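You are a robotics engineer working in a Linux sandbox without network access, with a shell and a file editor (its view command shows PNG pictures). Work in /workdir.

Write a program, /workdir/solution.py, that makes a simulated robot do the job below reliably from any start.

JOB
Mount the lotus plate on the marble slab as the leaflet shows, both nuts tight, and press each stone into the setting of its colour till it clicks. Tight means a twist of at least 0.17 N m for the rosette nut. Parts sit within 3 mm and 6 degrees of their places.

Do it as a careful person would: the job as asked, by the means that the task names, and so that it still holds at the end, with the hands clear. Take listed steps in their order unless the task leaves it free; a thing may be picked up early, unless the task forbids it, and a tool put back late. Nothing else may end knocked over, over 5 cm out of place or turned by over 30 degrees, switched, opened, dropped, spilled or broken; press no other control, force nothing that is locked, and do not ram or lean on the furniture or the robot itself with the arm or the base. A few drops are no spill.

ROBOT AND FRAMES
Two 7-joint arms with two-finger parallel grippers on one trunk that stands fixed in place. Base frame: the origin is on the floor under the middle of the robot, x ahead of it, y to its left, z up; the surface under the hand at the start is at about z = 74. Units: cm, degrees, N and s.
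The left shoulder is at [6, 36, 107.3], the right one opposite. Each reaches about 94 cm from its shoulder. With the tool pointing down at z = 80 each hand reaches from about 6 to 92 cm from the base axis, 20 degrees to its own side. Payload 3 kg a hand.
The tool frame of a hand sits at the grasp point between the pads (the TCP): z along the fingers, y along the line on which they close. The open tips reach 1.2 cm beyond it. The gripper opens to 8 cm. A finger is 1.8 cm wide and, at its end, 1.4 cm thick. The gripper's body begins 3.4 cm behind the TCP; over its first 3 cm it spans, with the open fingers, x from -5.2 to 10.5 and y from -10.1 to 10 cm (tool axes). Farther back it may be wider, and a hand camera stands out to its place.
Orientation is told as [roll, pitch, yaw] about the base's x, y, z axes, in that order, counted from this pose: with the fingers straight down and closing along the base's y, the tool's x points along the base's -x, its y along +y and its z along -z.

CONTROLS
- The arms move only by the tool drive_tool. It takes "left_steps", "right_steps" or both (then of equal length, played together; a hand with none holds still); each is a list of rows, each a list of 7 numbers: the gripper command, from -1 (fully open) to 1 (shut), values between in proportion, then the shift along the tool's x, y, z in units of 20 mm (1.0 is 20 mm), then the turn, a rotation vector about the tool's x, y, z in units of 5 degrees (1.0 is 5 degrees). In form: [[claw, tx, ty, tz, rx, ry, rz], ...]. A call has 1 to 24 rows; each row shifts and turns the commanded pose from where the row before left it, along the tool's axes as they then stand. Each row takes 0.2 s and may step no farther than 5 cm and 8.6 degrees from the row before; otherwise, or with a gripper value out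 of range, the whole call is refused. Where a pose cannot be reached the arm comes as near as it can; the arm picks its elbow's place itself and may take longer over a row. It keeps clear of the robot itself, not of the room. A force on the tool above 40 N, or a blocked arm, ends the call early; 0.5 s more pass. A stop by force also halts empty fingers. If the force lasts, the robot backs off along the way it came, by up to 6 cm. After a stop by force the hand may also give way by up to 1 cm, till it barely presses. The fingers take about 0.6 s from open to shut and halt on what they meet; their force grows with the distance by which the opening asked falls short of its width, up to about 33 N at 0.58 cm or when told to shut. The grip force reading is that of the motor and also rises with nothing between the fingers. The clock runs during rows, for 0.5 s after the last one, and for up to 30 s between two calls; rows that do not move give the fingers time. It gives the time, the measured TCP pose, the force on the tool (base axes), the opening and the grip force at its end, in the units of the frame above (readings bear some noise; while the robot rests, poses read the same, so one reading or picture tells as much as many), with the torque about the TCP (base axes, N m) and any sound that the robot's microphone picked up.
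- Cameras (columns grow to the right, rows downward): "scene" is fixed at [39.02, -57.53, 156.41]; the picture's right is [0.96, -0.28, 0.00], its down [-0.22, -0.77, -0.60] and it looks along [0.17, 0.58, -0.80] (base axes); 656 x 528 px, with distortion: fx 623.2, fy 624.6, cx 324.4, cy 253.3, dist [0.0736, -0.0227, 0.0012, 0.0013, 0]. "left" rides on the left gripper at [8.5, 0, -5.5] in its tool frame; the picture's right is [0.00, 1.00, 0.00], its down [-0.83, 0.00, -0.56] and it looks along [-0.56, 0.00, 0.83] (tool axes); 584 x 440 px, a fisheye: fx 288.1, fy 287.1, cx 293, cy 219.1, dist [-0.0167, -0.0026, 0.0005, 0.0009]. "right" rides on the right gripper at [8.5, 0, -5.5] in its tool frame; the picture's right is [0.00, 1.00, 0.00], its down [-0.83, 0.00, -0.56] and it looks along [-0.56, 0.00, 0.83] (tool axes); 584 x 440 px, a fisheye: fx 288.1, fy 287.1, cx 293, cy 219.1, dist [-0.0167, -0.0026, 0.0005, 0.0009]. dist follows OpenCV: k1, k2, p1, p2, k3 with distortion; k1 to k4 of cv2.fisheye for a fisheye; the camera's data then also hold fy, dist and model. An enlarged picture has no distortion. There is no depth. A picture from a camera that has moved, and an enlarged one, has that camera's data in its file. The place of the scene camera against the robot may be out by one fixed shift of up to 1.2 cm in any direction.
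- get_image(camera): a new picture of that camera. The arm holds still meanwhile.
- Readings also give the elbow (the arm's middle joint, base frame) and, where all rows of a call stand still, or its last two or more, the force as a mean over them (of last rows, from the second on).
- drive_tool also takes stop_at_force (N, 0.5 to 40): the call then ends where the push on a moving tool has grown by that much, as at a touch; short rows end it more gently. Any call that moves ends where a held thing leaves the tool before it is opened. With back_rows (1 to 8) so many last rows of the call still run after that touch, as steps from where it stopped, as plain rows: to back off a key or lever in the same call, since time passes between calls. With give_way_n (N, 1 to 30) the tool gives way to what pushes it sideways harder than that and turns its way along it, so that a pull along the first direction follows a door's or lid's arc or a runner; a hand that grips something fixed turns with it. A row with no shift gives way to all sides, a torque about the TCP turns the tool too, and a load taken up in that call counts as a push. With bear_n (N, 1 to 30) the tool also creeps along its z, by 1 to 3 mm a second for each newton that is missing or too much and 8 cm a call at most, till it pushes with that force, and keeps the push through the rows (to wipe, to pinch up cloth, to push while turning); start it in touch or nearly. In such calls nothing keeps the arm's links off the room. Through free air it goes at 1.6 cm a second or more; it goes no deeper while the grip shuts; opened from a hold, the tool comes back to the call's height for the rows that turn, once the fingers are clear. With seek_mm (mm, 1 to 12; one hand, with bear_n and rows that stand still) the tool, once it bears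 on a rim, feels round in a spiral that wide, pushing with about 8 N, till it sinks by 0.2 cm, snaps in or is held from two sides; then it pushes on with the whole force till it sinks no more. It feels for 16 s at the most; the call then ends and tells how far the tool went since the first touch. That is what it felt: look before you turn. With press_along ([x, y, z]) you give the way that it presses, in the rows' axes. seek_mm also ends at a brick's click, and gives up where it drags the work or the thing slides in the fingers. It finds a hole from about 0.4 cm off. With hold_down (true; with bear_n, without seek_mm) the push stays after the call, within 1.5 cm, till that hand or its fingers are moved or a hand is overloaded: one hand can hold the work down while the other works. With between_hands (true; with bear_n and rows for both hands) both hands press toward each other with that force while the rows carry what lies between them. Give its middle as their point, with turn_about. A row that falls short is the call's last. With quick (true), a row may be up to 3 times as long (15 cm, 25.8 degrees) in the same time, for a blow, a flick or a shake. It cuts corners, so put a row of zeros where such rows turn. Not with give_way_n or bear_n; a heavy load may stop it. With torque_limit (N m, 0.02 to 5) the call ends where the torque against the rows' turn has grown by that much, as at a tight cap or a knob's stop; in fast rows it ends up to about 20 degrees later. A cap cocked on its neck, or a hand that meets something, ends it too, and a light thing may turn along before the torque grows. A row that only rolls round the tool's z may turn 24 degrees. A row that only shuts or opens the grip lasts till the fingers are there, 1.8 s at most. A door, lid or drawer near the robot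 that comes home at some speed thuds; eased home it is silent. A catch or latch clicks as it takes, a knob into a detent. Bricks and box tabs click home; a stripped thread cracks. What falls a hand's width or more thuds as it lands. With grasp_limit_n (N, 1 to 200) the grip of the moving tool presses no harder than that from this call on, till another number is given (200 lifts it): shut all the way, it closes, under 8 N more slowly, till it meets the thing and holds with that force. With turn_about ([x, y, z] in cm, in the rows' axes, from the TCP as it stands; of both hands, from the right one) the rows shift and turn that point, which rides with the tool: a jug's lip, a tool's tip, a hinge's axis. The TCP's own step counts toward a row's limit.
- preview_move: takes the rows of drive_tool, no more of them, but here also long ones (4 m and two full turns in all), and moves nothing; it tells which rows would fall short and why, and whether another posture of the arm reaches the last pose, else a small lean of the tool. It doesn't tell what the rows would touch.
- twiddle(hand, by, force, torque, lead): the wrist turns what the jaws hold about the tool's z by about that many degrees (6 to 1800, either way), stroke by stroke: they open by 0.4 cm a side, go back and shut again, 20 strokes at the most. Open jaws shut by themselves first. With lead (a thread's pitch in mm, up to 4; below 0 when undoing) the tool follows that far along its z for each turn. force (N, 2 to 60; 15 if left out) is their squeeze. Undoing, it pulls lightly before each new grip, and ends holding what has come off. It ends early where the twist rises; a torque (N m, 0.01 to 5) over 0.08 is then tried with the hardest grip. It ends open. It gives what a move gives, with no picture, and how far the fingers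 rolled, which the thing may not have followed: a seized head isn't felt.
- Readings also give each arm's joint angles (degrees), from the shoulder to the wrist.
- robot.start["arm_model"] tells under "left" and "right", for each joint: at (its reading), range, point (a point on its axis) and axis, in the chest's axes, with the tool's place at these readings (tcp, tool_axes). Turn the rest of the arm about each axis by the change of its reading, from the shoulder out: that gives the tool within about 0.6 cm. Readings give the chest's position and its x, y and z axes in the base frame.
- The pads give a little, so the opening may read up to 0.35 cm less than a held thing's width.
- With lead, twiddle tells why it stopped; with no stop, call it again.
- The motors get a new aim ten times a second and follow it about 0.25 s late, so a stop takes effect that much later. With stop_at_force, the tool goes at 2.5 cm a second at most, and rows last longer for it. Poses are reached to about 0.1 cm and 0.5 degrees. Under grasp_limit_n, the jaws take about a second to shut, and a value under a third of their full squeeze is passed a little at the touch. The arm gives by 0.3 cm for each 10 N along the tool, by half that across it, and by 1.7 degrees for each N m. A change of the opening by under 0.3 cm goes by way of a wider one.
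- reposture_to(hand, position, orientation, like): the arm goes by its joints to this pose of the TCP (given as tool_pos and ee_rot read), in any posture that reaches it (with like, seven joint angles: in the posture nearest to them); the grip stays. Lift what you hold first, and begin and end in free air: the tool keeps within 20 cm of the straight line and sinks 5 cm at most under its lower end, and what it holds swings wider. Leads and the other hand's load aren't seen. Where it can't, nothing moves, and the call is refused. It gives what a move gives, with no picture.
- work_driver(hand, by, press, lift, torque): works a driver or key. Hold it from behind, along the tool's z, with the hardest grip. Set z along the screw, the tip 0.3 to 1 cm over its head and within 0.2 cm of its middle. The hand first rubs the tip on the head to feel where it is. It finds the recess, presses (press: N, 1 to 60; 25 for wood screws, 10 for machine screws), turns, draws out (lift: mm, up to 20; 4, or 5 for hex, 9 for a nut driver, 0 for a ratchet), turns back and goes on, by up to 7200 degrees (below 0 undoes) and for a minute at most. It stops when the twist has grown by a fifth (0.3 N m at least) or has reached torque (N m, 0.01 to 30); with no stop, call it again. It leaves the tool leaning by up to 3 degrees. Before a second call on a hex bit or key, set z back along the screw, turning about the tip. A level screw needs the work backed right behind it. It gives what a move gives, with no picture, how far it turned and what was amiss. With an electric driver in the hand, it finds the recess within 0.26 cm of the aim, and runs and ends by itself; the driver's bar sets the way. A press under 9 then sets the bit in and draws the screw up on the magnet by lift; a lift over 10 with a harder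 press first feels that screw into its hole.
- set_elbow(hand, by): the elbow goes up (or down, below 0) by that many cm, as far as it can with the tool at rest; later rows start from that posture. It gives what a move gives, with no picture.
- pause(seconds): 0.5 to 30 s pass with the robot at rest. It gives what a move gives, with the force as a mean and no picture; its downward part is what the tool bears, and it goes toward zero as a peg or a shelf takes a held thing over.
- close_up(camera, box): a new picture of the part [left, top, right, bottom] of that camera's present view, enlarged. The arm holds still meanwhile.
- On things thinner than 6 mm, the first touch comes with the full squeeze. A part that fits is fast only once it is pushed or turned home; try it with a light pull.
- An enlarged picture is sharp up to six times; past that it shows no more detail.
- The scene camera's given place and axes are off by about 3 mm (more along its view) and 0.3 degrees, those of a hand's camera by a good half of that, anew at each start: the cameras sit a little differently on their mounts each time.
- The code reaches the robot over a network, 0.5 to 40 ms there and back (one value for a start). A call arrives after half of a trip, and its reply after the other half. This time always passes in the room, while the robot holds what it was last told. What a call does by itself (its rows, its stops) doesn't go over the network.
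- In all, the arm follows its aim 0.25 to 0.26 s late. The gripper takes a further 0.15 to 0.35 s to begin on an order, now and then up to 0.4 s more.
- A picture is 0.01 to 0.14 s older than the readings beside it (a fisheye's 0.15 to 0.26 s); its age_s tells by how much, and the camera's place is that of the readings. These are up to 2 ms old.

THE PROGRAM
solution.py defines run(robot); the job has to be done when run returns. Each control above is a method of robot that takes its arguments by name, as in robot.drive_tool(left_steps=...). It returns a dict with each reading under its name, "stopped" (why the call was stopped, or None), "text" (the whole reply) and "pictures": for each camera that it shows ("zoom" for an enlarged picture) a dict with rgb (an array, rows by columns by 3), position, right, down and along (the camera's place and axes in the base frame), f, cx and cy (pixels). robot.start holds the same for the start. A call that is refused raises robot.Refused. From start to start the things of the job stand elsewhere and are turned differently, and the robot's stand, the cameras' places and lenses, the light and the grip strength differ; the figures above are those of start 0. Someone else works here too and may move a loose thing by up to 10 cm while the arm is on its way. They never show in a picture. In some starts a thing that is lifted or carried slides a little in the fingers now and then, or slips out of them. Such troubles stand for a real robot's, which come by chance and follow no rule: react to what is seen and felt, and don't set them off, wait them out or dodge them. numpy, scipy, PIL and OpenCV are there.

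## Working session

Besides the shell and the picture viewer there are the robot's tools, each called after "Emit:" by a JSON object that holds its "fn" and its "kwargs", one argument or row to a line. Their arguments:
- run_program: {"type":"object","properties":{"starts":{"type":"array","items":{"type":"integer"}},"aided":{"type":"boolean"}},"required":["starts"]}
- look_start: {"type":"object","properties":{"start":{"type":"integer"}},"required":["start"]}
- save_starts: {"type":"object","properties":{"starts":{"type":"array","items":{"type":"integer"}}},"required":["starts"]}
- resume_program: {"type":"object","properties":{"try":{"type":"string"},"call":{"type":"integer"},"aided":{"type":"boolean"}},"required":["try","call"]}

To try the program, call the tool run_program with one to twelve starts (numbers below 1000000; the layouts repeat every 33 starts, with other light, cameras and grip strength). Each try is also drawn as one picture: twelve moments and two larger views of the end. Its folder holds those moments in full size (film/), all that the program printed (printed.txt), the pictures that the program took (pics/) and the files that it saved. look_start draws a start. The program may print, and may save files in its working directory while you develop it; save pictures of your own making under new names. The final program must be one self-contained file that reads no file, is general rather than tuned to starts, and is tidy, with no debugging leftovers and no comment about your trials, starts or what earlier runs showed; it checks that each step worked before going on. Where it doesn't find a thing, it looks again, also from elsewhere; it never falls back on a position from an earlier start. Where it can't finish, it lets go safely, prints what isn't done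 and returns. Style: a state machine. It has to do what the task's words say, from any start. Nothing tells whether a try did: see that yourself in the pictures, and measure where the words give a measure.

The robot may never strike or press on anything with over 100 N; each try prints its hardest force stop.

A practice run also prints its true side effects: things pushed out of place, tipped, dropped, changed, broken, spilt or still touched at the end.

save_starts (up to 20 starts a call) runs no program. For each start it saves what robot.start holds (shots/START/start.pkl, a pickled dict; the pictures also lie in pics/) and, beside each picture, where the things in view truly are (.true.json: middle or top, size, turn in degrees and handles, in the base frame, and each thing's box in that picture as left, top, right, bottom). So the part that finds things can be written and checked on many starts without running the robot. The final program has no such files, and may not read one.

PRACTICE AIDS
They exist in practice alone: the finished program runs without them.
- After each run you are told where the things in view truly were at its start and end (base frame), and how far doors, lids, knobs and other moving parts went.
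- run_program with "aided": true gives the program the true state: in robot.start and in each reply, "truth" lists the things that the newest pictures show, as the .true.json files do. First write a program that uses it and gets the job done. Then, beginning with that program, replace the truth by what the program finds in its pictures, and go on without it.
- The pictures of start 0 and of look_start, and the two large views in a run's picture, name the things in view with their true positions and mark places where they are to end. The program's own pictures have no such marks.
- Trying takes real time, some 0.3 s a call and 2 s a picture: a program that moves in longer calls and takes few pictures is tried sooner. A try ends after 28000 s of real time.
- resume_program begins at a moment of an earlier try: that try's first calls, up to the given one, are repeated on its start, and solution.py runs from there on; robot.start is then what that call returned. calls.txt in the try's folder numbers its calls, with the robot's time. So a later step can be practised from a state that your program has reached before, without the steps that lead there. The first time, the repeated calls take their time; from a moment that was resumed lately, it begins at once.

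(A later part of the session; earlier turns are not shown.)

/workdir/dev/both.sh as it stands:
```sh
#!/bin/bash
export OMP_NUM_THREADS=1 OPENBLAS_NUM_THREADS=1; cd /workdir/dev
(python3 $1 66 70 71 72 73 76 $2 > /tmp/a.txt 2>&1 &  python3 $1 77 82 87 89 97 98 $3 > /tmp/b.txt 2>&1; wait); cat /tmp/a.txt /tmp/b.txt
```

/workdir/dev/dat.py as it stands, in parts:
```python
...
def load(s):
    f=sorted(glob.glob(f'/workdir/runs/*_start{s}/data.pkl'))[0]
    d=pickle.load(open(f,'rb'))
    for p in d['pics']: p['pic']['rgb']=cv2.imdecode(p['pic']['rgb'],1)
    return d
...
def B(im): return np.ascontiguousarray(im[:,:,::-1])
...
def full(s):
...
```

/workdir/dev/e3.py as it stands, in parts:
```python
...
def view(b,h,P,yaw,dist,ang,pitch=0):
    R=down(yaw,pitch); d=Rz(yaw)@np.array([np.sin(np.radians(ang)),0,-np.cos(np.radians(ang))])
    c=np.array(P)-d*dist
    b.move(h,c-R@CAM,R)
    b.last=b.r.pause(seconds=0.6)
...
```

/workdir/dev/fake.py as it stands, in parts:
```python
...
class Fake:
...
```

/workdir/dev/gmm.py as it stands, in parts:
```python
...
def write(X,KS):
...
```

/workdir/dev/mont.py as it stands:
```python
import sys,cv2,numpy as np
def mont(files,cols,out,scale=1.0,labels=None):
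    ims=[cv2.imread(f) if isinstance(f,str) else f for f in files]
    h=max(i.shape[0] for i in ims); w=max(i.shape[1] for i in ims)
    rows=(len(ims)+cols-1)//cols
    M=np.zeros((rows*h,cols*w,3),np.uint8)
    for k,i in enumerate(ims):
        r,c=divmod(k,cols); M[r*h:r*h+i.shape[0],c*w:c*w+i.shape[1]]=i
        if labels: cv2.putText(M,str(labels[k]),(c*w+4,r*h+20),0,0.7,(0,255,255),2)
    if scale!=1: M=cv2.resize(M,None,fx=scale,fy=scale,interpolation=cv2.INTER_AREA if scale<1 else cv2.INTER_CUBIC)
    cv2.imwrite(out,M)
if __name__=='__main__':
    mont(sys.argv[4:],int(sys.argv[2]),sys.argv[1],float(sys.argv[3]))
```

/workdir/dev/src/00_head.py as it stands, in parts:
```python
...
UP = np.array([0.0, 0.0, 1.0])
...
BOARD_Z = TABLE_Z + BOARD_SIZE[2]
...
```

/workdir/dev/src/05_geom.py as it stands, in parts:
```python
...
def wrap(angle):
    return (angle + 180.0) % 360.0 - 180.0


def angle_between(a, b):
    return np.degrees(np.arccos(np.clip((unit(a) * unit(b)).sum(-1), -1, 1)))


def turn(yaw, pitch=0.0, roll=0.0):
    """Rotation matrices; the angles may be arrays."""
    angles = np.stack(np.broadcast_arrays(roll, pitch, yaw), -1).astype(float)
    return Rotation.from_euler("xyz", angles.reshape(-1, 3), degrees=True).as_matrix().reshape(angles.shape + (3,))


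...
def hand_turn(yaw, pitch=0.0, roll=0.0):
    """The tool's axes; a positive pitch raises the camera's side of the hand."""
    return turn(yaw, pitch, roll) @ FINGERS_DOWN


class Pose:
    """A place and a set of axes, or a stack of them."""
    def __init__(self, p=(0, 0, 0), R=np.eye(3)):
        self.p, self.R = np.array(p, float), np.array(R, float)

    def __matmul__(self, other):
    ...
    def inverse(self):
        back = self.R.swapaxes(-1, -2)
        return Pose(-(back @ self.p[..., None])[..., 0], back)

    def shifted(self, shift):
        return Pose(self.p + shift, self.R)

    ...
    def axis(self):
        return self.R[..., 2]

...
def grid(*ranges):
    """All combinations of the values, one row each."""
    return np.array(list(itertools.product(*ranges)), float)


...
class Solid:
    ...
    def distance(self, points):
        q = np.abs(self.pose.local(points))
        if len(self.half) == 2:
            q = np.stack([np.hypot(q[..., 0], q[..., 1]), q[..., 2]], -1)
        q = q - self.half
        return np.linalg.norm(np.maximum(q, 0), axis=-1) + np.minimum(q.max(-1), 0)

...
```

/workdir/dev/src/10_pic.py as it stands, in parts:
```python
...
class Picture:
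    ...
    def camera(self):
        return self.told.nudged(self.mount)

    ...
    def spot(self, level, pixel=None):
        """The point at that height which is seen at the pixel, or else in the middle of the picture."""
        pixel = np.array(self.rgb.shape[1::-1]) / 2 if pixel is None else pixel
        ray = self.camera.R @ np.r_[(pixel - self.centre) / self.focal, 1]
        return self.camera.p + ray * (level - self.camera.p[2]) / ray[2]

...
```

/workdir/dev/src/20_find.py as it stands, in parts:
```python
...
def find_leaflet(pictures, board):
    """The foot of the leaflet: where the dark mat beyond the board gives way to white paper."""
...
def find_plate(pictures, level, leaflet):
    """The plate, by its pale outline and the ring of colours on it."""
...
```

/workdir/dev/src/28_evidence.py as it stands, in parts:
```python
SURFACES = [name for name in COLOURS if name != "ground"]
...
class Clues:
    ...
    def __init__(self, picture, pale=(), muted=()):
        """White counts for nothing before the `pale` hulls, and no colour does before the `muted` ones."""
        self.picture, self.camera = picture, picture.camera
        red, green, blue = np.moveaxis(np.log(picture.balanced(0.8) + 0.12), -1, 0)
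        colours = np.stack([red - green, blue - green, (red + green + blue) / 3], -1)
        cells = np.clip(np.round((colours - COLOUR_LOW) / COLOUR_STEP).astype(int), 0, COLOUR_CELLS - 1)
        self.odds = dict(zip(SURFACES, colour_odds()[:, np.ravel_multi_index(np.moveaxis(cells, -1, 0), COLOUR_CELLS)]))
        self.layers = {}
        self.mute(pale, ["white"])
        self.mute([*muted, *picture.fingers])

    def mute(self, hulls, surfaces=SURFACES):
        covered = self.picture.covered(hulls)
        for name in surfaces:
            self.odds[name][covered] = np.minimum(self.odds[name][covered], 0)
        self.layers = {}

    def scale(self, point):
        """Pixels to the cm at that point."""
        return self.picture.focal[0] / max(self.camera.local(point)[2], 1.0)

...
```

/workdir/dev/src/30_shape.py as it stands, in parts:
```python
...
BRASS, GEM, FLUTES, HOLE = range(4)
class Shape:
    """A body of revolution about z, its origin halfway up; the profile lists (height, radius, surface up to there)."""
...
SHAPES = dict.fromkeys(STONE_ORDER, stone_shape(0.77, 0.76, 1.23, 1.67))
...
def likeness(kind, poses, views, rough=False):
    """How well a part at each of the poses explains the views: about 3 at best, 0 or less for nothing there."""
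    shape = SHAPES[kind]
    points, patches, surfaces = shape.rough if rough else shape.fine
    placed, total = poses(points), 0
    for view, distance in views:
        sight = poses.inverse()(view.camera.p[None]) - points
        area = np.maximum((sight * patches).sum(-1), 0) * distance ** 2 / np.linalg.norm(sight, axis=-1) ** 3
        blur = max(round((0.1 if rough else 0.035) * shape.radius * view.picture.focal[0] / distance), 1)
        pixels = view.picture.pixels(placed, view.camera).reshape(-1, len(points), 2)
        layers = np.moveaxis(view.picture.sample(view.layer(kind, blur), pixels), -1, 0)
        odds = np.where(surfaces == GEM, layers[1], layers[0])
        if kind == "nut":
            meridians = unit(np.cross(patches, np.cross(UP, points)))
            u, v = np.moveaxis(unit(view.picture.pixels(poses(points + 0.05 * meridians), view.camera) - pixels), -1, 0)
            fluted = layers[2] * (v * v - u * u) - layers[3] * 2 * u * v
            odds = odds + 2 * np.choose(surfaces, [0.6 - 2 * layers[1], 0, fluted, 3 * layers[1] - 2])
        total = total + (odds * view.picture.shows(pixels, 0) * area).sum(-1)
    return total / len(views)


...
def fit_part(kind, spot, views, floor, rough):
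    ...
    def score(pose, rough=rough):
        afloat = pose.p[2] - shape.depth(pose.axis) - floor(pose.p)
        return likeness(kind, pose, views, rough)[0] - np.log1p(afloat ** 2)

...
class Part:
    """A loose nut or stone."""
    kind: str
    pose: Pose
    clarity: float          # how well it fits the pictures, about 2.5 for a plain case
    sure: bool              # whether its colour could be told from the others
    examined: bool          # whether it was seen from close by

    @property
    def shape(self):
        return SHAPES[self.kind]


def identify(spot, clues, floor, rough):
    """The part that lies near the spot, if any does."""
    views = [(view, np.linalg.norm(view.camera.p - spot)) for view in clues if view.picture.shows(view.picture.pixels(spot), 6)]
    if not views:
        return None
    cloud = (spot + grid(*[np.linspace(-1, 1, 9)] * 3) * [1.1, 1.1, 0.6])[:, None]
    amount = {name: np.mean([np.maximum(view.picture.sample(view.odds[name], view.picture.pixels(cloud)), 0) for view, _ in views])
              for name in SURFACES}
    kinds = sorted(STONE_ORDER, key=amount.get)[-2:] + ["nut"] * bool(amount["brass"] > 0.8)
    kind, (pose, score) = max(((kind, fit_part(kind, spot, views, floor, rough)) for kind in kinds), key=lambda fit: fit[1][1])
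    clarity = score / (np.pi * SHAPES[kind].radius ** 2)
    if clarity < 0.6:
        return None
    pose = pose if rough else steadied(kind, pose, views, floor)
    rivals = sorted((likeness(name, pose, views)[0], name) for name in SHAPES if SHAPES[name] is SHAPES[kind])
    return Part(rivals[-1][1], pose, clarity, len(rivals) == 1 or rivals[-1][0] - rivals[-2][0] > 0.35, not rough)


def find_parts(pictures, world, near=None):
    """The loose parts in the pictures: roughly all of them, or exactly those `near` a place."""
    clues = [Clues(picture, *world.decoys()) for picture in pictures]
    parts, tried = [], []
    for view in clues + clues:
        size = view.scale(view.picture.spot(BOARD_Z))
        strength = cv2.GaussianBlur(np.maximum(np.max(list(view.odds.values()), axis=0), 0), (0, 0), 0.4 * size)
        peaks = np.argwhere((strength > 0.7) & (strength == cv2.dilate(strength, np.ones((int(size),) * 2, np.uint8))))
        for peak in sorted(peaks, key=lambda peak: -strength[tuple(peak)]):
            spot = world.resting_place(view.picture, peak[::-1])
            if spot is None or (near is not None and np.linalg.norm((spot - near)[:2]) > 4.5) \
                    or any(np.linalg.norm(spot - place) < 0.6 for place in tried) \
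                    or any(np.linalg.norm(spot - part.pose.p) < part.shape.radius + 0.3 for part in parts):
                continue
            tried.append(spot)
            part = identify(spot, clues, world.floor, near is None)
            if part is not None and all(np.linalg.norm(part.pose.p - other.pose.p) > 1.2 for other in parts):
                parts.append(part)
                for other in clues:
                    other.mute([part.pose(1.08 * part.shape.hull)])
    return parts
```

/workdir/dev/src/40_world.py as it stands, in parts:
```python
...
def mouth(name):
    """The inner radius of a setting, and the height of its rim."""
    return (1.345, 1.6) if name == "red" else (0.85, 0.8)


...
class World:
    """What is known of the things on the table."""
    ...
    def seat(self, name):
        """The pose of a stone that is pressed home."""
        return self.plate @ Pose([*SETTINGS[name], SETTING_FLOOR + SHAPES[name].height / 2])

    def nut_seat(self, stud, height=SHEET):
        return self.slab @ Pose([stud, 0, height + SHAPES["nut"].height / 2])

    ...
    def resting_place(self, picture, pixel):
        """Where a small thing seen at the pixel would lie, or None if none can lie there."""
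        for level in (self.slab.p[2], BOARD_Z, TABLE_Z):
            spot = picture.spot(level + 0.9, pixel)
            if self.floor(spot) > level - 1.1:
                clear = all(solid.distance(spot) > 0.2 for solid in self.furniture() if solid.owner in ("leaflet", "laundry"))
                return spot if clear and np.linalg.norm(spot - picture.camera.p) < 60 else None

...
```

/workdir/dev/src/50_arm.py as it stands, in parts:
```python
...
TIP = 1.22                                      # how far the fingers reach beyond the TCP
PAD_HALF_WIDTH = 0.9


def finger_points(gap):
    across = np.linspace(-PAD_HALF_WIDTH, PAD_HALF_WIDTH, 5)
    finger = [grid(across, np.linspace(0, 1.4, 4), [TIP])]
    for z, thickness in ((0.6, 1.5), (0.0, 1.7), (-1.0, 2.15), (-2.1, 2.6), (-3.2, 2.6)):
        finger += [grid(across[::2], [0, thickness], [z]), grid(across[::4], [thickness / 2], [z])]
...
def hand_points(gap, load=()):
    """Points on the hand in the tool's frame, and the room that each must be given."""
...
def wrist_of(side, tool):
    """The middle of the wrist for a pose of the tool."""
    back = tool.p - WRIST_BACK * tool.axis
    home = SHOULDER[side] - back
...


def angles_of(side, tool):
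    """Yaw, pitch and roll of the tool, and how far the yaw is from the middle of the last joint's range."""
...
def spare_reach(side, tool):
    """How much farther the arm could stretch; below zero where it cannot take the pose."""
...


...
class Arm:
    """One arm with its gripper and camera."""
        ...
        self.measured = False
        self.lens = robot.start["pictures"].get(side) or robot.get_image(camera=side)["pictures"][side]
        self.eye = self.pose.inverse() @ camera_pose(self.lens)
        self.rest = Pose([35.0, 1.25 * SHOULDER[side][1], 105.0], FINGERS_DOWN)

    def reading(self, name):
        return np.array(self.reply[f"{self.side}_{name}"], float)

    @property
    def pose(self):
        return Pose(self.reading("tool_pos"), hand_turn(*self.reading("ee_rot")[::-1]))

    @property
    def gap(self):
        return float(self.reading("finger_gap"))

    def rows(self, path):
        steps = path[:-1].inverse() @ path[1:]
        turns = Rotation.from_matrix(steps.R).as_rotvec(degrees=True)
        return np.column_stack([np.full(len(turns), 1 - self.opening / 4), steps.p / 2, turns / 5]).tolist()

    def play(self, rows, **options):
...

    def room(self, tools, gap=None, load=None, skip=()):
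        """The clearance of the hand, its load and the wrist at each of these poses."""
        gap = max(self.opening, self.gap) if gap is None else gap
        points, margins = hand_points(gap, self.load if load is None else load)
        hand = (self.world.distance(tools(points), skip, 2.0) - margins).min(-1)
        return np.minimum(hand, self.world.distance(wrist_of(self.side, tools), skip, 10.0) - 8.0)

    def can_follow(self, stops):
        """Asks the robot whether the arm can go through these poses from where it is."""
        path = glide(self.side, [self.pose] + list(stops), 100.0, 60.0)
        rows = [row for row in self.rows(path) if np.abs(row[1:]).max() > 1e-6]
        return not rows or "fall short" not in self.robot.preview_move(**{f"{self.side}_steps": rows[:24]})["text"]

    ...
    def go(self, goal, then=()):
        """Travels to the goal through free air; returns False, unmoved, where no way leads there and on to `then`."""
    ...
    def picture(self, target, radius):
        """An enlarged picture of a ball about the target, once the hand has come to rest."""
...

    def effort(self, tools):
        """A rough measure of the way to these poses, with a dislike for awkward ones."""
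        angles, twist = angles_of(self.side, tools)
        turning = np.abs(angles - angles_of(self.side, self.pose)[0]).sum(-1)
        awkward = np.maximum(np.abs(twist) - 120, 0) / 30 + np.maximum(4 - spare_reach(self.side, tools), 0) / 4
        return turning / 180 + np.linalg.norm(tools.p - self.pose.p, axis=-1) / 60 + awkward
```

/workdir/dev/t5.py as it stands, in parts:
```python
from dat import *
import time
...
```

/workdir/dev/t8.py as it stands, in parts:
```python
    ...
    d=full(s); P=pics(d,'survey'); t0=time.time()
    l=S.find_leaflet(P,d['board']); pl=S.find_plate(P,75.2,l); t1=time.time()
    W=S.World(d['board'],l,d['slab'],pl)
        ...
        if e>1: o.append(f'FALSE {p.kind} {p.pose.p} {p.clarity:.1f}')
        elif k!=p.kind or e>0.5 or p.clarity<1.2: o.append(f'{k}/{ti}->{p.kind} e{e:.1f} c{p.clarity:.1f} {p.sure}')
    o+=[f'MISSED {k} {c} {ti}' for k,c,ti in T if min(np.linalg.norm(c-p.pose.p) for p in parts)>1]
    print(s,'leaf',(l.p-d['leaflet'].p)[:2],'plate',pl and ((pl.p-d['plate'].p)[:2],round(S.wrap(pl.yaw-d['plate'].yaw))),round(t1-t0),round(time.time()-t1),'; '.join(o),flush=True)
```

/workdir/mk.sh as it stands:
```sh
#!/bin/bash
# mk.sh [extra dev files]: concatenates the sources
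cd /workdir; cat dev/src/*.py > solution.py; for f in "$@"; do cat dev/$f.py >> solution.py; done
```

View /workdir/view/a.png

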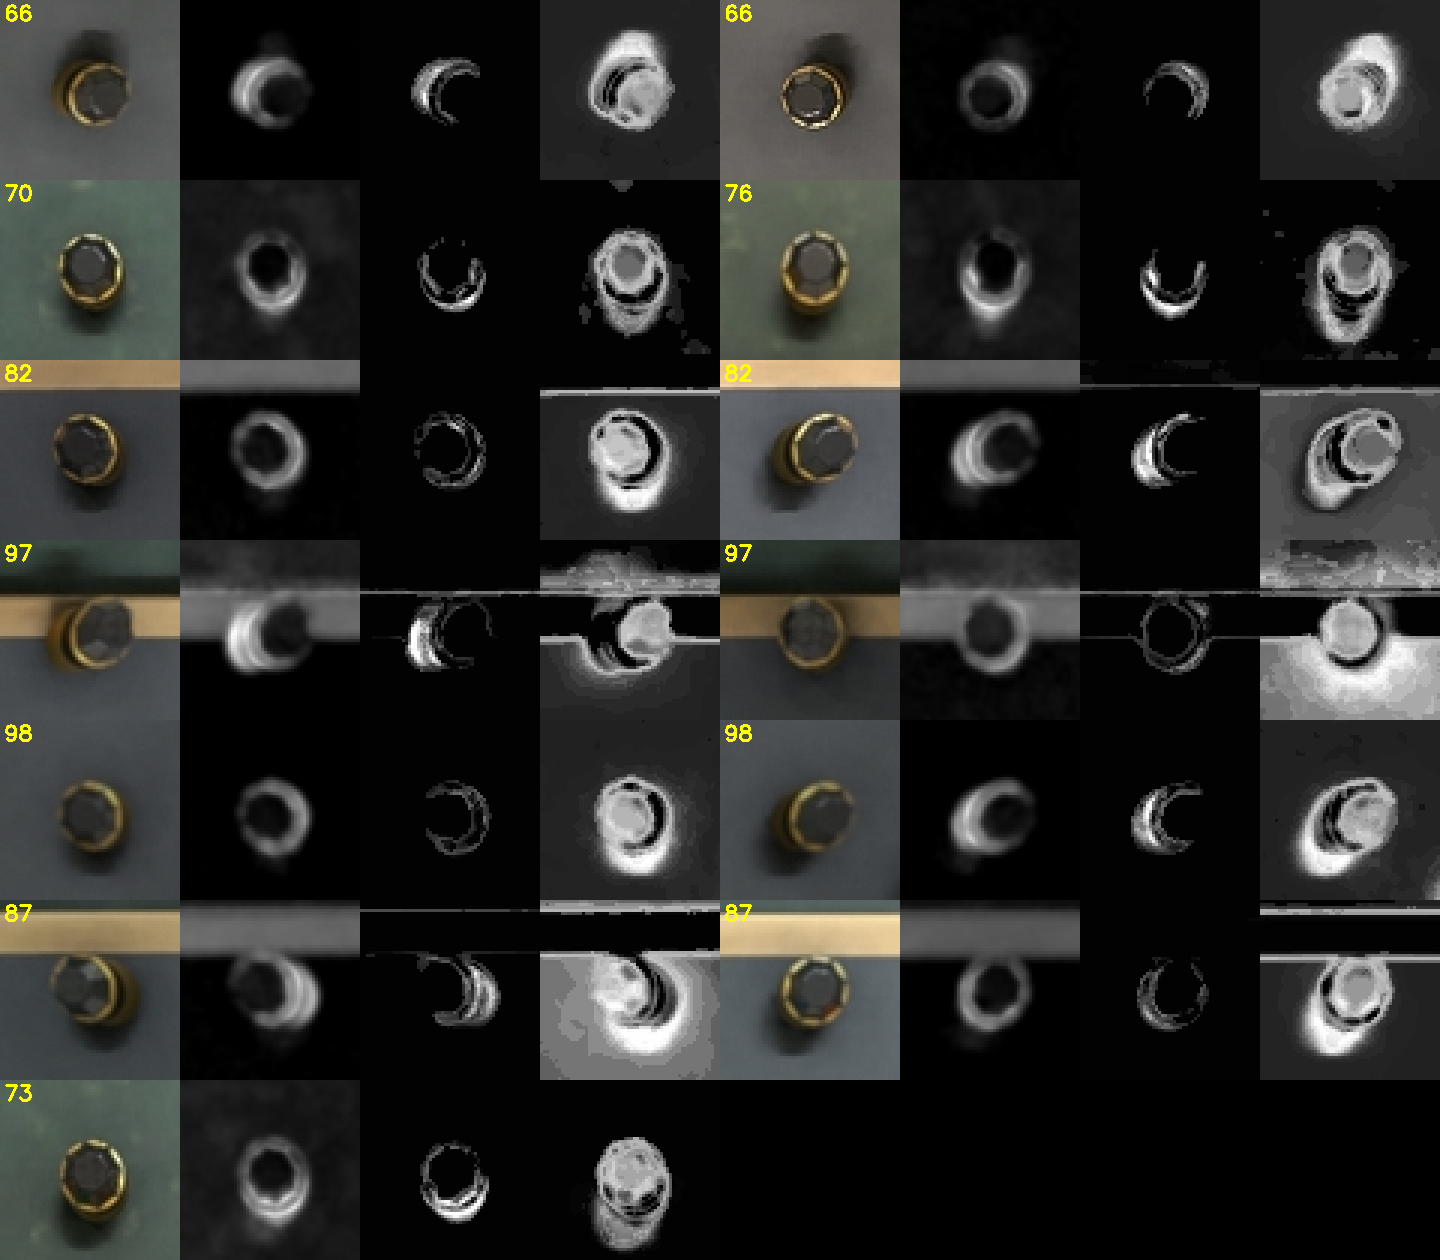

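```bash
cd /workdir/dev; python3 - <<'E'
p='src/28_evidence.py'; s=open(p).read()
s=s.replace('''        self.layers = {}
        self.mute(pale''','''        # Shadows are as dark as the black stone, but no golden ring runs round them.
        self.size = self.scale(picture.spot(BOARD_Z))
        ringed = cv2.morphologyEx(green - blue, cv2.MORPH_BLACKHAT, np.ones((int(0.6 * self.size) * 2 + 1,) * 2, np.uint8))
        self.odds["black"] = np.minimum(self.odds["black"], 0.4) + np.clip(20 * ringed - 1.2, 0, 2.6)
        self.layers = {}
        self.mute(pale''')
open(p,'w').write(s)
p='src/30_shape.py'; s=open(p).read()
s=s.replace("- np.log1p(afloat ** 2)","- (30 if rough else 1) * np.log1p(afloat ** 2)")
s=s.replace('''    sure: bool              # whether its colour could be told from the others
''','''    lead: float             # by how much its colour fits better than the next
''')
s=s.replace("len(rivals) == 1 or rivals[-1][0] - rivals[-2][0] > 0.35, not rough)","rivals[-1][0] - rivals[-2][0] if len(rivals) > 1 else 9.0, not rough)")
s=s.replace('''        size = view.scale(view.picture.spot(BOARD_Z))
''','').replace("0.4 * size)","0.4 * view.size)").replace("(int(size),)","(int(view.size),)")
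s=s.replace("    if clarity < 0.6:","    if clarity < (0.45 if rough else 0.9):")
open(p,'w').write(s)
p='src/40_world.py'; s=open(p).read()
s=s.replace("return spot if clear and np.linalg.norm(spot - picture.camera.p) < 60 else None","return spot if clear and 30 < spot[0] < self.leaflet.p[0] + 8 and abs(spot[1]) < 60 else None")
open(p,'w').write(s)
p='t8.py'; s=open(p).read()
s=s.replace("{p.sure}","l{p.lead:.1f}").replace("p.clarity<1.2","p.clarity<0.9").replace("'leaf',(l.p-d['leaflet'].p)[:2],'plate',pl and ((pl.p-d['plate'].p)[:2],round(S.wrap(pl.yaw-d['plate'].yaw))),round(t1-t0),","").replace("'; '.join(o)","'; '.join(o)[:500]").replace("l=S.find_leaflet(P,d['board']); pl=S.find_plate(P,75.2,l)","l=d['leaflet']; pl=d['plate']")
open(p,'w').write(s)
E
../mk.sh; ./both.sh t8.py; ./both.sh t5.py | grep -v time
```

```text
66 29 nut/0->nut e0.8 c2.9 l9.0; FALSE black [81.3  20.96 76.09] 0.5; orange/180->black e0.2 c2.8 l0.4; black/0->black e0.1 c0.7 l5.7; nut/0->nut e0.8 c3.5 l9.0
70 64 FALSE black [77.56 22.65 76.04] 0.5; purple/0->purple e0.3 c0.6 l3.0; nut/0->nut e0.6 c3.0 l9.0; black/0->black e0.1 c0.9 l5.4
71 65 nut/0->nut e0.6 c3.5 l9.0; nut/151->nut e0.7 c3.4 l9.0; FALSE black [60.44 29.6  76.25] 0.9
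72 43 nut/0->nut e0.7 c3.5 l9.0; nut/0->nut e0.7 c3.4 l9.0; pink/128->black e0.8 c3.0 l3.5
73 33 nut/0->nut e0.8 c3.4 l9.0; FALSE black [54.03 22.52 74.92] 0.5; FALSE black [56.89 22.55 74.9 ] 0.5; nut/0->nut e0.8 c3.1 l9.0; white/90->black e0.8 c2.7 l6.1; FALSE black [52.92 20.32 76.11] 0.9
76 38 nut/0->nut e0.7 c3.1 l9.0; black/0->black e0.1 c0.9 l5.6; FALSE black [81.27 20.72 76.09] 0.5; nut/0->nut e0.7 c2.9 l9.0
77 37 nut/0->nut e0.8 c3.8 l9.0; nut/0->nut e0.6 c2.7 l9.0; FALSE black [86.13 20.64 76.14] 0.9; black/180->yellow e0.1 c2.9 l6.1
82 59 nut/0->nut e0.6 c2.7 l9.0; FALSE black [81.25 21.08 76.09] 0.6; blue/0->blue e0.1 c0.9 l2.8; black/0->black e0.3 c0.7 l5.0
87 45 nut/0->nut e0.7 c2.9 l9.0; nut/0->nut e0.7 c3.1 l9.0
89 36 nut/0->nut e0.8 c3.5 l9.0; nut/0->nut e0.7 c3.4 l9.0; FALSE black [81.14 -6.97 76.01] 1.4
97 46 nut/0->nut e0.7 c3.0 l9.0; nut/0->nut e0.7 c3.0 l9.0
98 56 nut/0->nut e0.7 c3.2 l9.0; black/0->black e0.3 c0.7 l6.0
Traceback (most recent call last):
  File "/workdir/dev/t5.py", line 17, in <module>
    pose,sc=S.fit_part(k,[c+np.random.uniform(-.4,.4,3)],C,floor_of(d))
            ~~~~~~~~~~^^^^^^^^^^^^^^^^^^^^^^^^^^^^^^^^^^^^^^^^^^^^^^^^^
TypeError: fit_part() missing 1 required positional argument: 'rough'
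Traceback (most recent call last):
  File "/workdir/dev/t5.py", line 17, in <module>
    pose,sc=S.fit_part(k,[c+np.random.uniform(-.4,.4,3)],C,floor_of(d))
            ~~~~~~~~~~^^^^^^^^^^^^^^^^^^^^^^^^^^^^^^^^^^^^^^^^^^^^^^^^^
TypeError: fit_part() missing 1 required positional argument: 'rough'
```

```bash
cd /workdir/dev; python3 - <<'E'
p='src/30_shape.py'; s=open(p).read()
s=s.replace('''        if kind == "nut":
            meridians''','''        if kind == "nut" and view.size > 35:
            meridians''')
open(p,'w').write(s)
E
cat > t9.py <<'E'
from dat import *
import time
for s in map(int,sys.argv[1:]):
    d=full(s); out=[]; t0=time.time(); W=S.World(d['board'],d['leaflet'],d['slab'],d['plate']); T=[(k,np.array(t['centre']),t['tilt']) for k,t,_ in d['parts']]
    for k0,t,P in d['parts']:
        c0=np.array(t['centre']); parts=S.find_parts(P,W,c0); o=[]
        for p in parts:
            k,c,ti=min(T,key=lambda x:np.linalg.norm(x[1]-p.pose.p)); e=np.linalg.norm(c-p.pose.p); tilt=S.angle_between(p.pose.axis,UP)
            if e>1: o.append(f'FALSE {p.kind} {p.pose.p} {p.clarity:.1f}')
            elif k!=p.kind or e>0.18 or p.clarity<1.5 or abs(tilt-ti)>4 or p.lead<0.8: o.append(f'{k}/{ti}->{p.kind}/{tilt:.0f} e{e:.2f} c{p.clarity:.1f} l{p.lead:.1f}'+'*'*(np.abs(c-c0).max()>0))
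        if min([np.linalg.norm(c0-p.pose.p) for p in parts]+[9])>1: o.append('MISSED')
        if o: print(s,k0,'; '.join(o))
    print(s,'time',round(time.time()-t0),flush=True)
E
../mk.sh; ./both.sh t9.py; python3 -m cProfile -s tottime t8.py 70 | head -22 | cut -c1-150
```

```text
Traceback (most recent call last):
  File "/workdir/dev/t9.py", line 10, in <module>
    elif k!=p.kind or e>0.18 or p.clarity<1.5 or abs(tilt-ti)>4 or p.lead<0.8: o.append(f'{k}/{ti}->{p.kind}/{tilt:.0f} e{e:.2f} c{p.clarity:.1f} l{p.lead:.1f}'+'*'*(np.abs(c-c0).max()>0))
                                                                                                                                                                 ~~~^^~~~~~~~~~~~~~~~~~~~~~
TypeError: can't multiply sequence by non-int of type 'numpy.bool'
Traceback (most recent call last):
  File "/workdir/dev/t9.py", line 10, in <module>
    elif k!=p.kind or e>0.18 or p.clarity<1.5 or abs(tilt-ti)>4 or p.lead<0.8: o.append(f'{k}/{ti}->{p.kind}/{tilt:.0f} e{e:.2f} c{p.clarity:.1f} l{p.lead:.1f}'+'*'*(np.abs(c-c0).max()>0))
                                                                                                                                                                 ~~~^^~~~~~~~~~~~~~~~~~~~~~
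TypeError: can't multiply sequence by non-int of type 'numpy.bool'
70 79 FALSE black [77.56 22.65 76.04] 0.5; purple/0->purple e0.3 c0.6 l3.0; black/0->black e0.1 c0.9 l5.4
         17265947 function calls (17242305 primitive calls) in 80.211 seconds

   Ordered by: internal time

   ncalls  tottime  percall  cumtime  percall filename:lineno(function)
   511546   12.548    0.000   22.618    0.000 solution.py:103(nudged)
   850252    9.513    0.000   12.397    0.000 solution.py:82(__matmul__)
   172386    6.321    0.000   11.361    0.000 solution.py:746(floor)
  4729454    5.821    0.000    5.821    0.000 {built-in method numpy.array}
   493956    4.625    0.000    4.625    0.000 {method 'reduce' of 'numpy.ufunc' objects}
   169590    4.420    0.000    6.058    0.000 _index_tricks_impl.py:344(__getitem__)
   169291    3.746    0.000   32.626    0.000 solution.py:179(spot)
    56448    3.542    0.000    6.962    0.000 solution.py:54(turn)
   410822    3.051    0.000    3.362    0.000 solution.py:93(local)
    56435    2.921    0.000   16.703    0.000 solution.py:709(furniture)
  1762973    2.165    0.000    6.546    0.000 solution.py:79(__init__)
    56435    1.865    0.000   66.548    0.001 solution.py:752(resting_place)
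    59218    1.430    0.000    3.859    0.000 solution.py:129(distance)
     3194    1.339    0.000    8.060    0.003 solution.py:551(likeness)
    66036    1.078    0.000    2.189    0.000 _linalg.py:2623(norm)
     6610    1.060    0.000    1.704    0.000 solution.py:168(pixels)
```

```bash
cd /workdir/dev; python3 - <<'E'
p='src/30_shape.py'; s=open(p).read()
a=s.index("        peaks = np.argwhere"); b=s.index("            if spot is None")
s=s[:a]+'''        tops = (strength > 0.7) & (strength > cv2.dilate(strength, np.ones((int(view.size),) * 2, np.uint8)) - 0.01)
        peaks = cv2.connectedComponentsWithStats(np.uint8(tops))[3][1:]
        for peak in sorted(peaks, key=lambda peak: -strength[int(peak[1]), int(peak[0])]):
            spot = world.resting_place(view.picture, peak)
'''+s[b:]
open(p,'w').write(s)
E
sed -i "s/'\*'\*(np.abs(c-c0).max()>0)/'*'*int(np.abs(c-c0).max()>0)/" t9.py
../mk.sh; ./both.sh t9.py;  ./both.sh t8.py
```

```text
66 green pink/0->pink/15 e0.13 c2.3 l3.4*
66 time 37
70 nut nut/35->nut/41 e0.08 c4.0 l9.0
70 time 25
71 orange white/0->white/33 e0.32 c2.3 l7.6*
71 time 27
72 time 29
73 white white/90->white/90 e0.16 c3.1 l0.0; pink/0->pink/37 e0.15 c3.0 l6.0*
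73 pink white/90->white/90 e0.17 c3.1 l0.7*
73 time 26
76 blue purple/0->purple/34 e0.41 c2.3 l5.1*
76 time 29
77 teal black/180->black/180 e0.07 c2.9 l0.7*
77 time 37
82 time 28
87 time 29
89 time 23
97 time 25
98 time 25
66 18 FALSE black [81.3  20.91 76.09] 0.5; orange/180->black e0.2 c2.8 l0.4; black/0->black e0.1 c0.7 l5.6; nut/0->nut e0.8 c2.8 l9.0
70 12 FALSE black [77.55 22.63 76.04] 0.5; purple/0->purple e0.1 c0.9 l3.3; black/0->black e0.1 c0.9 l5.4
71 13 FALSE black [60.53 29.99 76.21] 1.2
72 13 pink/128->black e0.8 c3.0 l3.5
73 10 white/90->black e0.8 c2.7 l6.1; FALSE black [52.94 20.31 76.09] 1.1
76 12 black/0->black e0.1 c0.8 l5.7; FALSE black [81.27 20.72 76.08] 0.5
77 16 FALSE black [86.11 20.63 76.14] 0.9; black/180->yellow e0.1 c2.9 l6.0
82 17 FALSE black [81.25 21.08 76.1 ] 0.6; blue/0->blue e0.1 c0.9 l2.8; black/0->black e0.3 c0.7 l5.0
87 11 
89 16 nut/0->nut e0.6 c2.8 l9.0; FALSE black [81.48 -6.81 76.05] 1.2
97 11 
98 9 nut/47->nut e0.5 c2.6 l9.0; black/0->black e0.3 c0.7 l6.0
```

```bash
cd /workdir/dev; python3 - <<'E'
p='src/28_evidence.py'; s=open(p).read()
s=s.replace('''        self.odds["black"] = np.minimum(self.odds["black"], 0.4) + np.clip(20 * ringed - 1.2, 0, 2.6)
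        self.layers = {}
        self.mute(pale, ["white"])
        self.mute([*muted, *picture.fingers])

    def mute(self, hulls, surfaces=SURFACES):
        covered = self.picture.covered(hulls)
        for name in surfaces:
            self.odds[name][covered] = np.minimum(self.odds[name][covered], 0)
''','''        dark = self.odds["black"]
        self.odds["black"] = np.minimum(dark, 0.4) + np.clip(20 * ringed - 1.2, 0, 2.6) * (dark > -2.9)
        self.mute(pale, ["white"], 0.4)
        self.mute([*muted, *picture.fingers])

    def mute(self, hulls, surfaces=SURFACES, most=0.0):
        covered = self.picture.covered(hulls)
        for name in surfaces:
            self.odds[name][covered] = np.minimum(self.odds[name][covered], most)
''').replace("White counts for nothing before the `pale` hulls, and no colour does before the `muted` ones.","White counts for little before the `pale` hulls, and no colour counts before the `muted` ones.")
open(p,'w').write(s)

p='src/05_geom.py'; s=open(p).read()
s=s.replace('''    def shifted(self, shift):''','''    def flat(self):
        """A stack of one dimension."""
        return Pose(np.broadcast_to(self.p, self.R.shape[:-1]).reshape(-1, 3), self.R.reshape(-1, 3, 3))

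    def shifted(self, shift):''')
s=s.replace('''        self.p, self.R = np.array(p, float), np.array(R, float)
''','''        p, R = np.array(p, float), np.array(R, float)
        stack = np.broadcast_shapes(p.shape[:-1], R.shape[:-2])
        self.p, self.R = (np.broadcast_to(p, stack + (3,)), np.broadcast_to(R, stack + (3, 3))) if stack else (p, R)
''').replace("np.broadcast_to(self.p, self.R.shape[:-1]).reshape(-1, 3)","self.p.reshape(-1, 3)")
s=s.replace('''    @property
    def yaw(self):''','''    @property
    def tilt(self):
        return angle_between(self.axis, UP)

    @property
    def yaw(self):''')
open(p,'w').write(s)

p='src/30_shape.py'; s=open(p).read()
s=s.replace("rivals[-1][0] - rivals[-2][0] if len(rivals) > 1 else 9.0, not rough)","rivals[-1][0] - rivals[-2][0] if len(rivals) > 1 else 9.0)")
s=s.replace("    examined: bool          # whether it was seen from close by\n","    examined: bool = False  # whether it was measured from close by\n")
open(p,'w').write(s)

p='src/50_arm.py'; s=open(p).read()
a=s.index("    def room("); b=s.index("    def can_follow")
s=s[:a]+'''    def clearances(self, tools, gap=None, load=None, skip=()):
        """For each of these poses, how far the points of the hand, its load and the wrist are from anything."""
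        gap = max(self.opening, self.gap) if gap is None else gap
        points, margins = hand_points(gap, self.load if load is None else load)
        hand = self.world.distance(tools(points), skip, 2.0) - margins
        return np.column_stack([hand, self.world.distance(wrist_of(self.side, tools), skip, 10.0) - 8.0])

    def room(self, tools, **options):
        return self.clearances(tools, **options).min(-1)

    def awkwardness(self, tools):
        twist = angles_of(self.side, tools)[1]
        return np.maximum(np.abs(twist) - 120, 0) / 30 + np.maximum(4 - spare_reach(self.side, tools), 0) / 4

    def costs(self, tools, gap, load=(), skip=(), least=0.08):
        """How crowded, slanted and awkward each of these poses is; infinite where the hand cannot be."""
        costs = np.full(len(tools.p), np.inf)
        slant = 180 - tools.tilt
        fit = np.flatnonzero(slant < MAX_SLANT)
        fit = fit[spare_reach(self.side, tools[fit]) > 0.2] if len(fit) else fit
        if len(fit):
            clear = self.clearances(tools[fit], gap, load, skip)
            crowding = np.exp(-clear / 0.25).sum(-1) / 12 + 0.15 / np.maximum(clear.min(-1), 0.05)
            costs[fit] = np.where(clear.min(-1) > least, crowding + slant_cost(slant[fit]) + self.awkwardness(tools[fit]), np.inf)
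        return costs

'''+s[b:]
s=s[:s.index("    def effort")]+'''    def effort(self, tools):
        """A rough measure of the way to these poses."""
        turning = np.abs(angles_of(self.side, tools)[0] - angles_of(self.side, self.pose)[0]).sum(-1)
        return turning / 180 + np.linalg.norm(tools.p - self.pose.p, axis=-1) / 60
'''
s=s.replace("PAD_HALF_WIDTH = 0.9\n",'''PAD_HALF_WIDTH = 0.9
MAX_SLANT = 60.0


def slant_cost(slant):
    return (slant / 35) ** 2
''')
open(p,'w').write(s)
E
cat > src/60_plan.py <<'E'


# ---------------------------------------------------------------------------------------------- ways to grip

SPINS = Pose(R=turn(np.arange(0, 360, 10)))
BOSS = Shape([(0, 1.66, BRASS), (1.6, 1.66, BRASS), (1.6, 0, BRASS)], 1.55)
BOSS_MIDDLE = Pose([0, 0, BOSS.height / 2])
RELEASE = 0.45      # how much the fingers open to let go


@dataclass
class Holds:
    """Ways to have a body between the pads: its poses in the tool's frame, the finger gaps, and how poor each hold is."""
    poses: Pose
    widths: np.ndarray
    costs: np.ndarray

    def __getitem__(self, index):
        return Holds(self.poses[index], self.widths[index], self.costs[index])

    def fingertips(self, shape):
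        """How high above the body's bottom the fingers end."""
        return self.poses.inverse()(grid([-PAD_HALF_WIDTH, PAD_HALF_WIDTH], [0], [TIP]))[..., 2].min(-1) + shape.height / 2


def contact(shape, poses):
    """The length of the body's wall that lies well within the pads."""
    wall = poses(grid([0], [0], np.linspace(0.1, shape.grip_top, 60) - shape.height / 2))
    on_pad = (np.abs(wall[..., 0]) < PAD_HALF_WIDTH - 0.1) & (wall[..., 2] < TIP - 0.08) & (wall[..., 2] > -0.6)
    return on_pad.mean(-1) * (shape.grip_top - 0.1)


@functools.cache
def ways_to_hold(shape):
    """By the wall, at any lean; and by the two ends."""
    lean, aside, depth = grid(range(-180, 180, 6), (-0.8, -0.4, 0, 0.4, 0.8), np.arange(-0.7, 0.75, 0.1)).T
    by_wall = Pose(np.c_[aside, 0 * aside, TIP - depth], hand_turn(0, lean).swapaxes(-1, -2)) \
        @ Pose([0, 0, (shape.height - shape.grip_top - 0.1) / 2])
    length = contact(shape, by_wall)
    by_wall, wall_costs = by_wall[length > 0.25], (0.6 / np.maximum(length, 0.1) + 0.4 * np.abs(aside))[length > 0.25]
    aside, depth = grid((-0.6, -0.3, 0, 0.3, 0.6), (0.15, 0.3, 0.5)).T
    by_ends = Pose(np.c_[aside, 0 * aside, TIP - depth], turn(0, 0, 90))
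    by_ends = Pose(np.tile(by_ends.p, (2, 1)), np.vstack([by_ends.R, by_ends.R @ turn(0, 180)]))
    return Holds(Pose(np.vstack([by_wall.p, by_ends.p]), np.vstack([by_wall.R, by_ends.R])),
                 np.r_[np.full(len(wall_costs), 2 * shape.radius + 0.04), np.full(len(by_ends.p), shape.height + 0.04)],
                 np.r_[wall_costs, np.tile(1.5 + np.abs(aside) - depth, 2)])


def set_down_costs(shape, poses):
    """For each hold and each of the hand's pitches: how far from standing upright the part is left when let go."""
    tools = Pose(R=hand_turn(0, SET_DOWN_PITCHES))
    points, margins = hand_points(2 * shape.radius + 1)
    parts = tools[None] @ poses[:, None]
    clear = (tools(points)[..., 2] - margins).min(-1) - (parts.p[..., 2] - shape.depth(parts.axis))
    tilt = parts.tilt
    last_lying = 102 if shape is SHAPES["nut"] else 112
    outcome = np.select([tilt < 29, (tilt > 68) & (tilt < last_lying), tilt > 140],
                        [(tilt / 18) ** 2, 7 + np.abs(tilt - 90) / 15, 14 + (180 - tilt) / 15], np.inf)
    return np.where(clear > 0.12, outcome + slant_cost(SET_DOWN_PITCHES) / 2 + 0.15 / np.maximum(clear, 0.1), np.inf)


SET_DOWN_PITCHES = np.arange(-33, 58, 3)


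@dataclass
class Grip:
    """A planned pick."""
    cost: float
    arm: Arm
    tool: Pose
    hold: Pose
    width: float
    opening: float


def plan_grips(arms, pose, holds, skip, onward=None, spins=SPINS, shunned=(), least=0.08):
    """The best picks of a body at this pose; `onward` gives the cost of delivering it with an arm and some holds."""
    body = Pose(pose.p, turn(np.degrees(np.arctan2(pose.axis[1], pose.axis[0])), pose.tilt)) if spins is SPINS else pose
    tools = (body @ spins)[None] @ holds.poses.inverse()[:, None]
    slant = 180 - tools.tilt
    bounds = holds.costs + np.where(slant < MAX_SLANT, slant_cost(slant), np.inf).min(1)
    order = np.argsort(bounds)[:np.isfinite(bounds).sum()]
    grips, batch = [], 600 // len(spins.p)
    for first in range(0, len(order), batch):
        if len(grips) > 400 or (len(grips) > 20 and bounds[order[first]] > min(grip.cost for grip in grips) - 0.8):
            break
        chunk = order[first:first + batch]
        for arm, width in itertools.product(arms, np.unique(holds.widths[chunk])):
            some = chunk[holds.widths[chunk] == width]
            picks = tools[some].flat()
            tight = arm.costs(picks, width + 0.45, skip=skip, least=least) + 1.0
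            free = np.flatnonzero(np.isfinite(tight))
            if not len(free):
                continue
            wide = arm.costs(picks[free], width + 1.0, skip=skip, least=least)
            used, which = np.unique(some[free // len(spins.p)], return_inverse=True)
            costs = np.minimum(tight[free], wide) + 0.3 * arm.effort(picks[free]) + holds.costs[used][which]
            costs += onward(arm, holds[used])[which] if onward else 0
            for failed in shunned:
                alike = np.exp(-(np.linalg.norm(picks[free].R - failed.R, axis=(1, 2)) / 0.7) ** 2)
                costs += 3 * alike * (np.linalg.norm(failed.p - pose.p) < 3.5)
            grips += [Grip(cost, arm, picks[k], holds.poses[hold], width, width + (1.0 if roomy else 0.45))
                      for cost, k, hold, roomy in zip(costs, free, used[which], wide < tight[free]) if np.isfinite(cost)]
    unlike = []
    for grip in sorted(grips, key=lambda grip: grip.cost):
        if all(grip.arm is not other.arm or np.linalg.norm(grip.tool.R - other.tool.R) > 0.3 for other in unlike):
            unlike.append(grip)
    return unlike[:10]


def delivery_costs(arm, seats, holds):
    """The tool's poses that bring the body to each of the seats with each of the holds, and their costs."""
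    tools = seats[None] @ holds.poses.inverse()[:, None]
    return tools, arm.costs(tools.flat(), holds.widths.max() + RELEASE).reshape(tools.p.shape[:-1])
E
cat > t10.py <<'E'
from dat import *
import time,os
from fake import Fake
def world(s):
    d=full(s); W=S.World(d['board'],d['leaflet'],d['slab'],d['slab'])
    f=f'cache/parts{s}.pkl'
    if not os.path.exists(f):
        W.plate=d['plate']; L=[]
        for k0,t,P in d['parts']:
            c0=np.array(t['centre']); parts=S.find_parts(P,W,c0)
            if parts: p=min(parts,key=lambda p:np.linalg.norm(p.pose.p-c0)); L.append((p.kind,p.pose.p,p.pose.R))
        pickle.dump(L,open(f,'wb')); W.plate=d['slab']
    W.parts=[S.Part(k,Pose(p,R),2,2) for k,p,R in pickle.load(open(f,'rb'))]
    return W,d
if __name__=='__main__':
  for s in map(int,sys.argv[1:]):
    W,d=world(s); F=Fake(s%33); arms=[S.Arm(F,k,W) for k in('left','right')]; o=[]
    for k in ['nut','nut',*S.STONE_ORDER]:
        c=[p for p in W.parts if p.kind==k]
        if not c: o.append(k+' NONE'); continue
        p=c[0]; t0=time.time(); H=S.ways_to_hold(p.shape); G=[]; how='D'
        if p.pose.tilt<1:
            tips=H.fingertips(p.shape)
            if k=='nut': seat=W.nut_seat(-8.8 if not W.nuts else 8.8,1.3); h=H[(tips>0.25)&(H.poses.tilt>179)&(np.abs(H.poses.p[:,0])<0.01)]
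            else: seat=W.seat(k); h=H[(tips>S.mouth(k)[1]-0.4+0.12)&(H.poses.tilt>120)]
            G=S.plan_grips(arms,p.pose,h,[p],lambda a,h:S.delivery_costs(a,seat@S.SPINS,h)[1].min(1))
        if not G:
            how='R'; c=S.set_down_costs(p.shape,H.poses).min(1); G=S.plan_grips(arms,p.pose,S.Holds(H.poses,H.widths,H.costs+c),[p])
        if G:
            g=G[0]; a=S.angles_of(g.arm.side,g.tool)[0]; c=S.set_down_costs(p.shape,g.hold.flat())[0]; pit=S.SET_DOWN_PITCHES[c.argmin()]
            if how=='R' or g.cost>4.5 or time.time()-t0>3: o.append(f"{k}/{p.pose.tilt:.0f} {how}{g.arm.side[0]} c{g.cost:.1f} {a.round()} op{g.opening-g.width:.1f} t{time.time()-t0:.0f}"+(f" ->{(Pose(R=S.hand_turn(0,pit))@g.hold).tilt:.0f}@{pit}" if how=='R' else ''))
        else: o.append(f'{k}/{p.pose.tilt:.0f} FAIL {p.pose.p} t{time.time()-t0:.0f}')
        W.parts.remove(p)
        if k=='nut': W.nuts.append(-8.8 if not W.nuts else 8.8)
        else: W.filled.append(k)
    print(s,*o,sep='\n   ',flush=True)
E
../mk.sh; ./both.sh t10.py
```

```text
66
   yellow/90 Rr c5.6 [-31. -30.   0.] op1.0 t1 ->18@42
   orange/180 Rr c13.0 [182.  36.  -0.] op1.0 t2 ->111@-33
   blue/90 Rr c6.0 [ 0. 36.  0.] op1.0 t2 ->21@-33
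70
   nut/41 Rl c2.5 [  0. -11.   0.] op1.0 t0 ->6@24
   red/0 Dl c5.6 [-35. -24.  -0.] op1.0 t0
   pink/90 Rr c6.0 [-2. 36.  0.] op1.0 t2 ->21@-33
   orange/0 Dr c4.8 [  9. -18.   0.] op1.0 t1
71
   nut/151 Rr c10.0 [ 5. 25.  0.] op1.0 t1 ->93@-33
72
   nut/0 Rl c3.2 [ 11. -12.  -0.] op1.0 t4 ->3@-9
   nut/0 Rl c3.6 [88. -6.  0.] op1.0 t4 ->3@-3
   black/90 Rr c5.6 [ -1. -30.   0.] op1.0 t2 ->18@42
   yellow/0 Dr c6.0 [188.  30.   0.] op1.0 t1
   pink/132 FAIL [ 89.76 -15.79  74.83] t6
73
   nut/0 Rl c3.1 [-13.  -6.   0.] op1.0 t1 ->3@-3
   white/90 Rr c9.9 [ -1. -18.   0.] op1.0 t2 ->90@-18
76
   teal/90 Rl c12.0 [-187.   30.    0.] op1.0 t4 ->90@30
77
   black/180 Rl c12.0 [ -3. -24.  -0.] op1.0 t1 ->108@48
82
   pink/0 Dr c4.8 [  2. -18.   0.] op1.0 t1
87
   red/90 Rr c3.8 [ -8. -30.   0.] op1.0 t0 ->12@48
89
   nut/0 Rr c2.8 [ 13. -12.   0.] op1.0 t1 ->3@-9
   black/90 Rr c6.6 [139. -12.   0.] op1.0 t4 ->27@51
97
   teal/90 Rr c11.2 [  7. -24.  -0.] op1.0 t2 ->90@-24
   black/0 FAIL [86.89 -1.3  76.03] t3
   yellow/0 Dr c5.0 [ 17. -18.   0.] op1.0 t1
98
   nut/51 Rr c3.0 [ -2. -15.   0.] op1.0 t1 ->6@30
   white/0 Dr c3.2 [-0.  6.  0.] op1.0 t3
   blue/0 Dr c4.6 [ 20. -18.   0.] op1.0 t2
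```

```bash
cd /workdir/dev; cat > t11.py <<'E'
from t10 import *
for s,k in((72,'pink'),(97,'black')):
    W,d=world(s); F=Fake(s%33); arms=[S.Arm(F,q,W) for q in('left','right')]
    p=[p for p in W.parts if p.kind==k][0]; order=['nut',*S.STONE_ORDER]; i=order.index(k)
    W.parts=[q for q in W.parts if order.index(q.kind)>=i]; W.filled=order[1:i]; W.nuts=[-8.8,8.8]
    print(s,p.pose.p,p.pose.axis,'leaf',W.leaflet.p,'board',W.board.p,'slab',W.slab.p,W.slab.yaw)
    G=S.grid(range(0,360,5),range(-42,60,3),range(-24,25,4),(-0.5,0,0.5),(-0.2,0.2))
    R=S.hand_turn(*G[:,:3].T); T=Pose(p.pose.p,R)@Pose(-np.c_[G[:,3],0*G[:,3],S.TIP-G[:,4]])
    for a in arms:
        sp=S.spare_reach(a.side,T); i=np.flatnonzero(sp>-0.3)
        room=np.concatenate([a.room(T[c],gap=2.3,skip=[p]) for c in np.array_split(i,40)]) if len(i) else np.zeros(0)
        ok=i[room>0.0]; room=room[room>0]; mis=90-S.angle_between(T.R[ok,:,1],p.pose.axis)
        print(a.side,len(i),len(ok))
        for j in np.argsort(np.minimum(np.abs(mis),90-np.abs(mis))/10-np.minimum(room,0.4)*3-np.minimum(sp[ok],1))[:6]: print('  ',G[ok[j]],round(room[j],2),round(sp[ok[j]],1),round(mis[j]))
E
python3 t11.py; cat > v4.py <<'E'
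from dat import *
ims=[]
for s,k in((72,'pink'),(97,'black')):
    d=full(s)
    for q,t,P in d['parts']:
        if q==k: ims+=[B(p.rgb) for p in P]
mont(ims,4,'../view/a.png',0.6)
E
python3 v4.py
```

```text
72 [ 89.76 -15.79  74.83] [ 0.65 -0.37 -0.66] leaf [ 92.4 -10.1  74. ] board [72.  -5.  75.2] slab [67.46 -3.76 77.4 ] -6.922211913518514
left 0 0
right 23170 913
   [170.   39.    8.   -0.5  -0.2] 0.41 0.7 6
   [175.   39.    8.   -0.5  -0.2] 0.45 1.1 10
   [170.   39.    4.   -0.5  -0.2] 0.41 1.2 10
   [170.   36.    4.   -0.5  -0.2] 0.46 0.8 10
   [175.   36.    8.   -0.5  -0.2] 0.47 0.7 10
   [165.   42.    4.   -0.5  -0.2] 0.18 1.1 7
97 [86.89 -1.3  76.03] [-0. -0.  1.] leaf [ 92.1  -10.27  74.  ] board [72.  -5.  75.2] slab [71.   -4.99 77.4 ] -89.95531689099953
left 6121 0
right 12564 49
   [200.   30.    0.    0.   -0.2] 0.25 -0.3 0
   [205.   30.    0.    0.   -0.2] 0.24 -0.3 0
   [205.   33.    0.   -0.5  -0.2] 0.14 -0.1 0
   [200.   33.    0.   -0.5  -0.2] 0.14 -0.1 0
   [210.   33.    0.   -0.5  -0.2] 0.14 -0.2 0
   [195.   33.    0.   -0.5  -0.2] 0.14 -0.2 0
```

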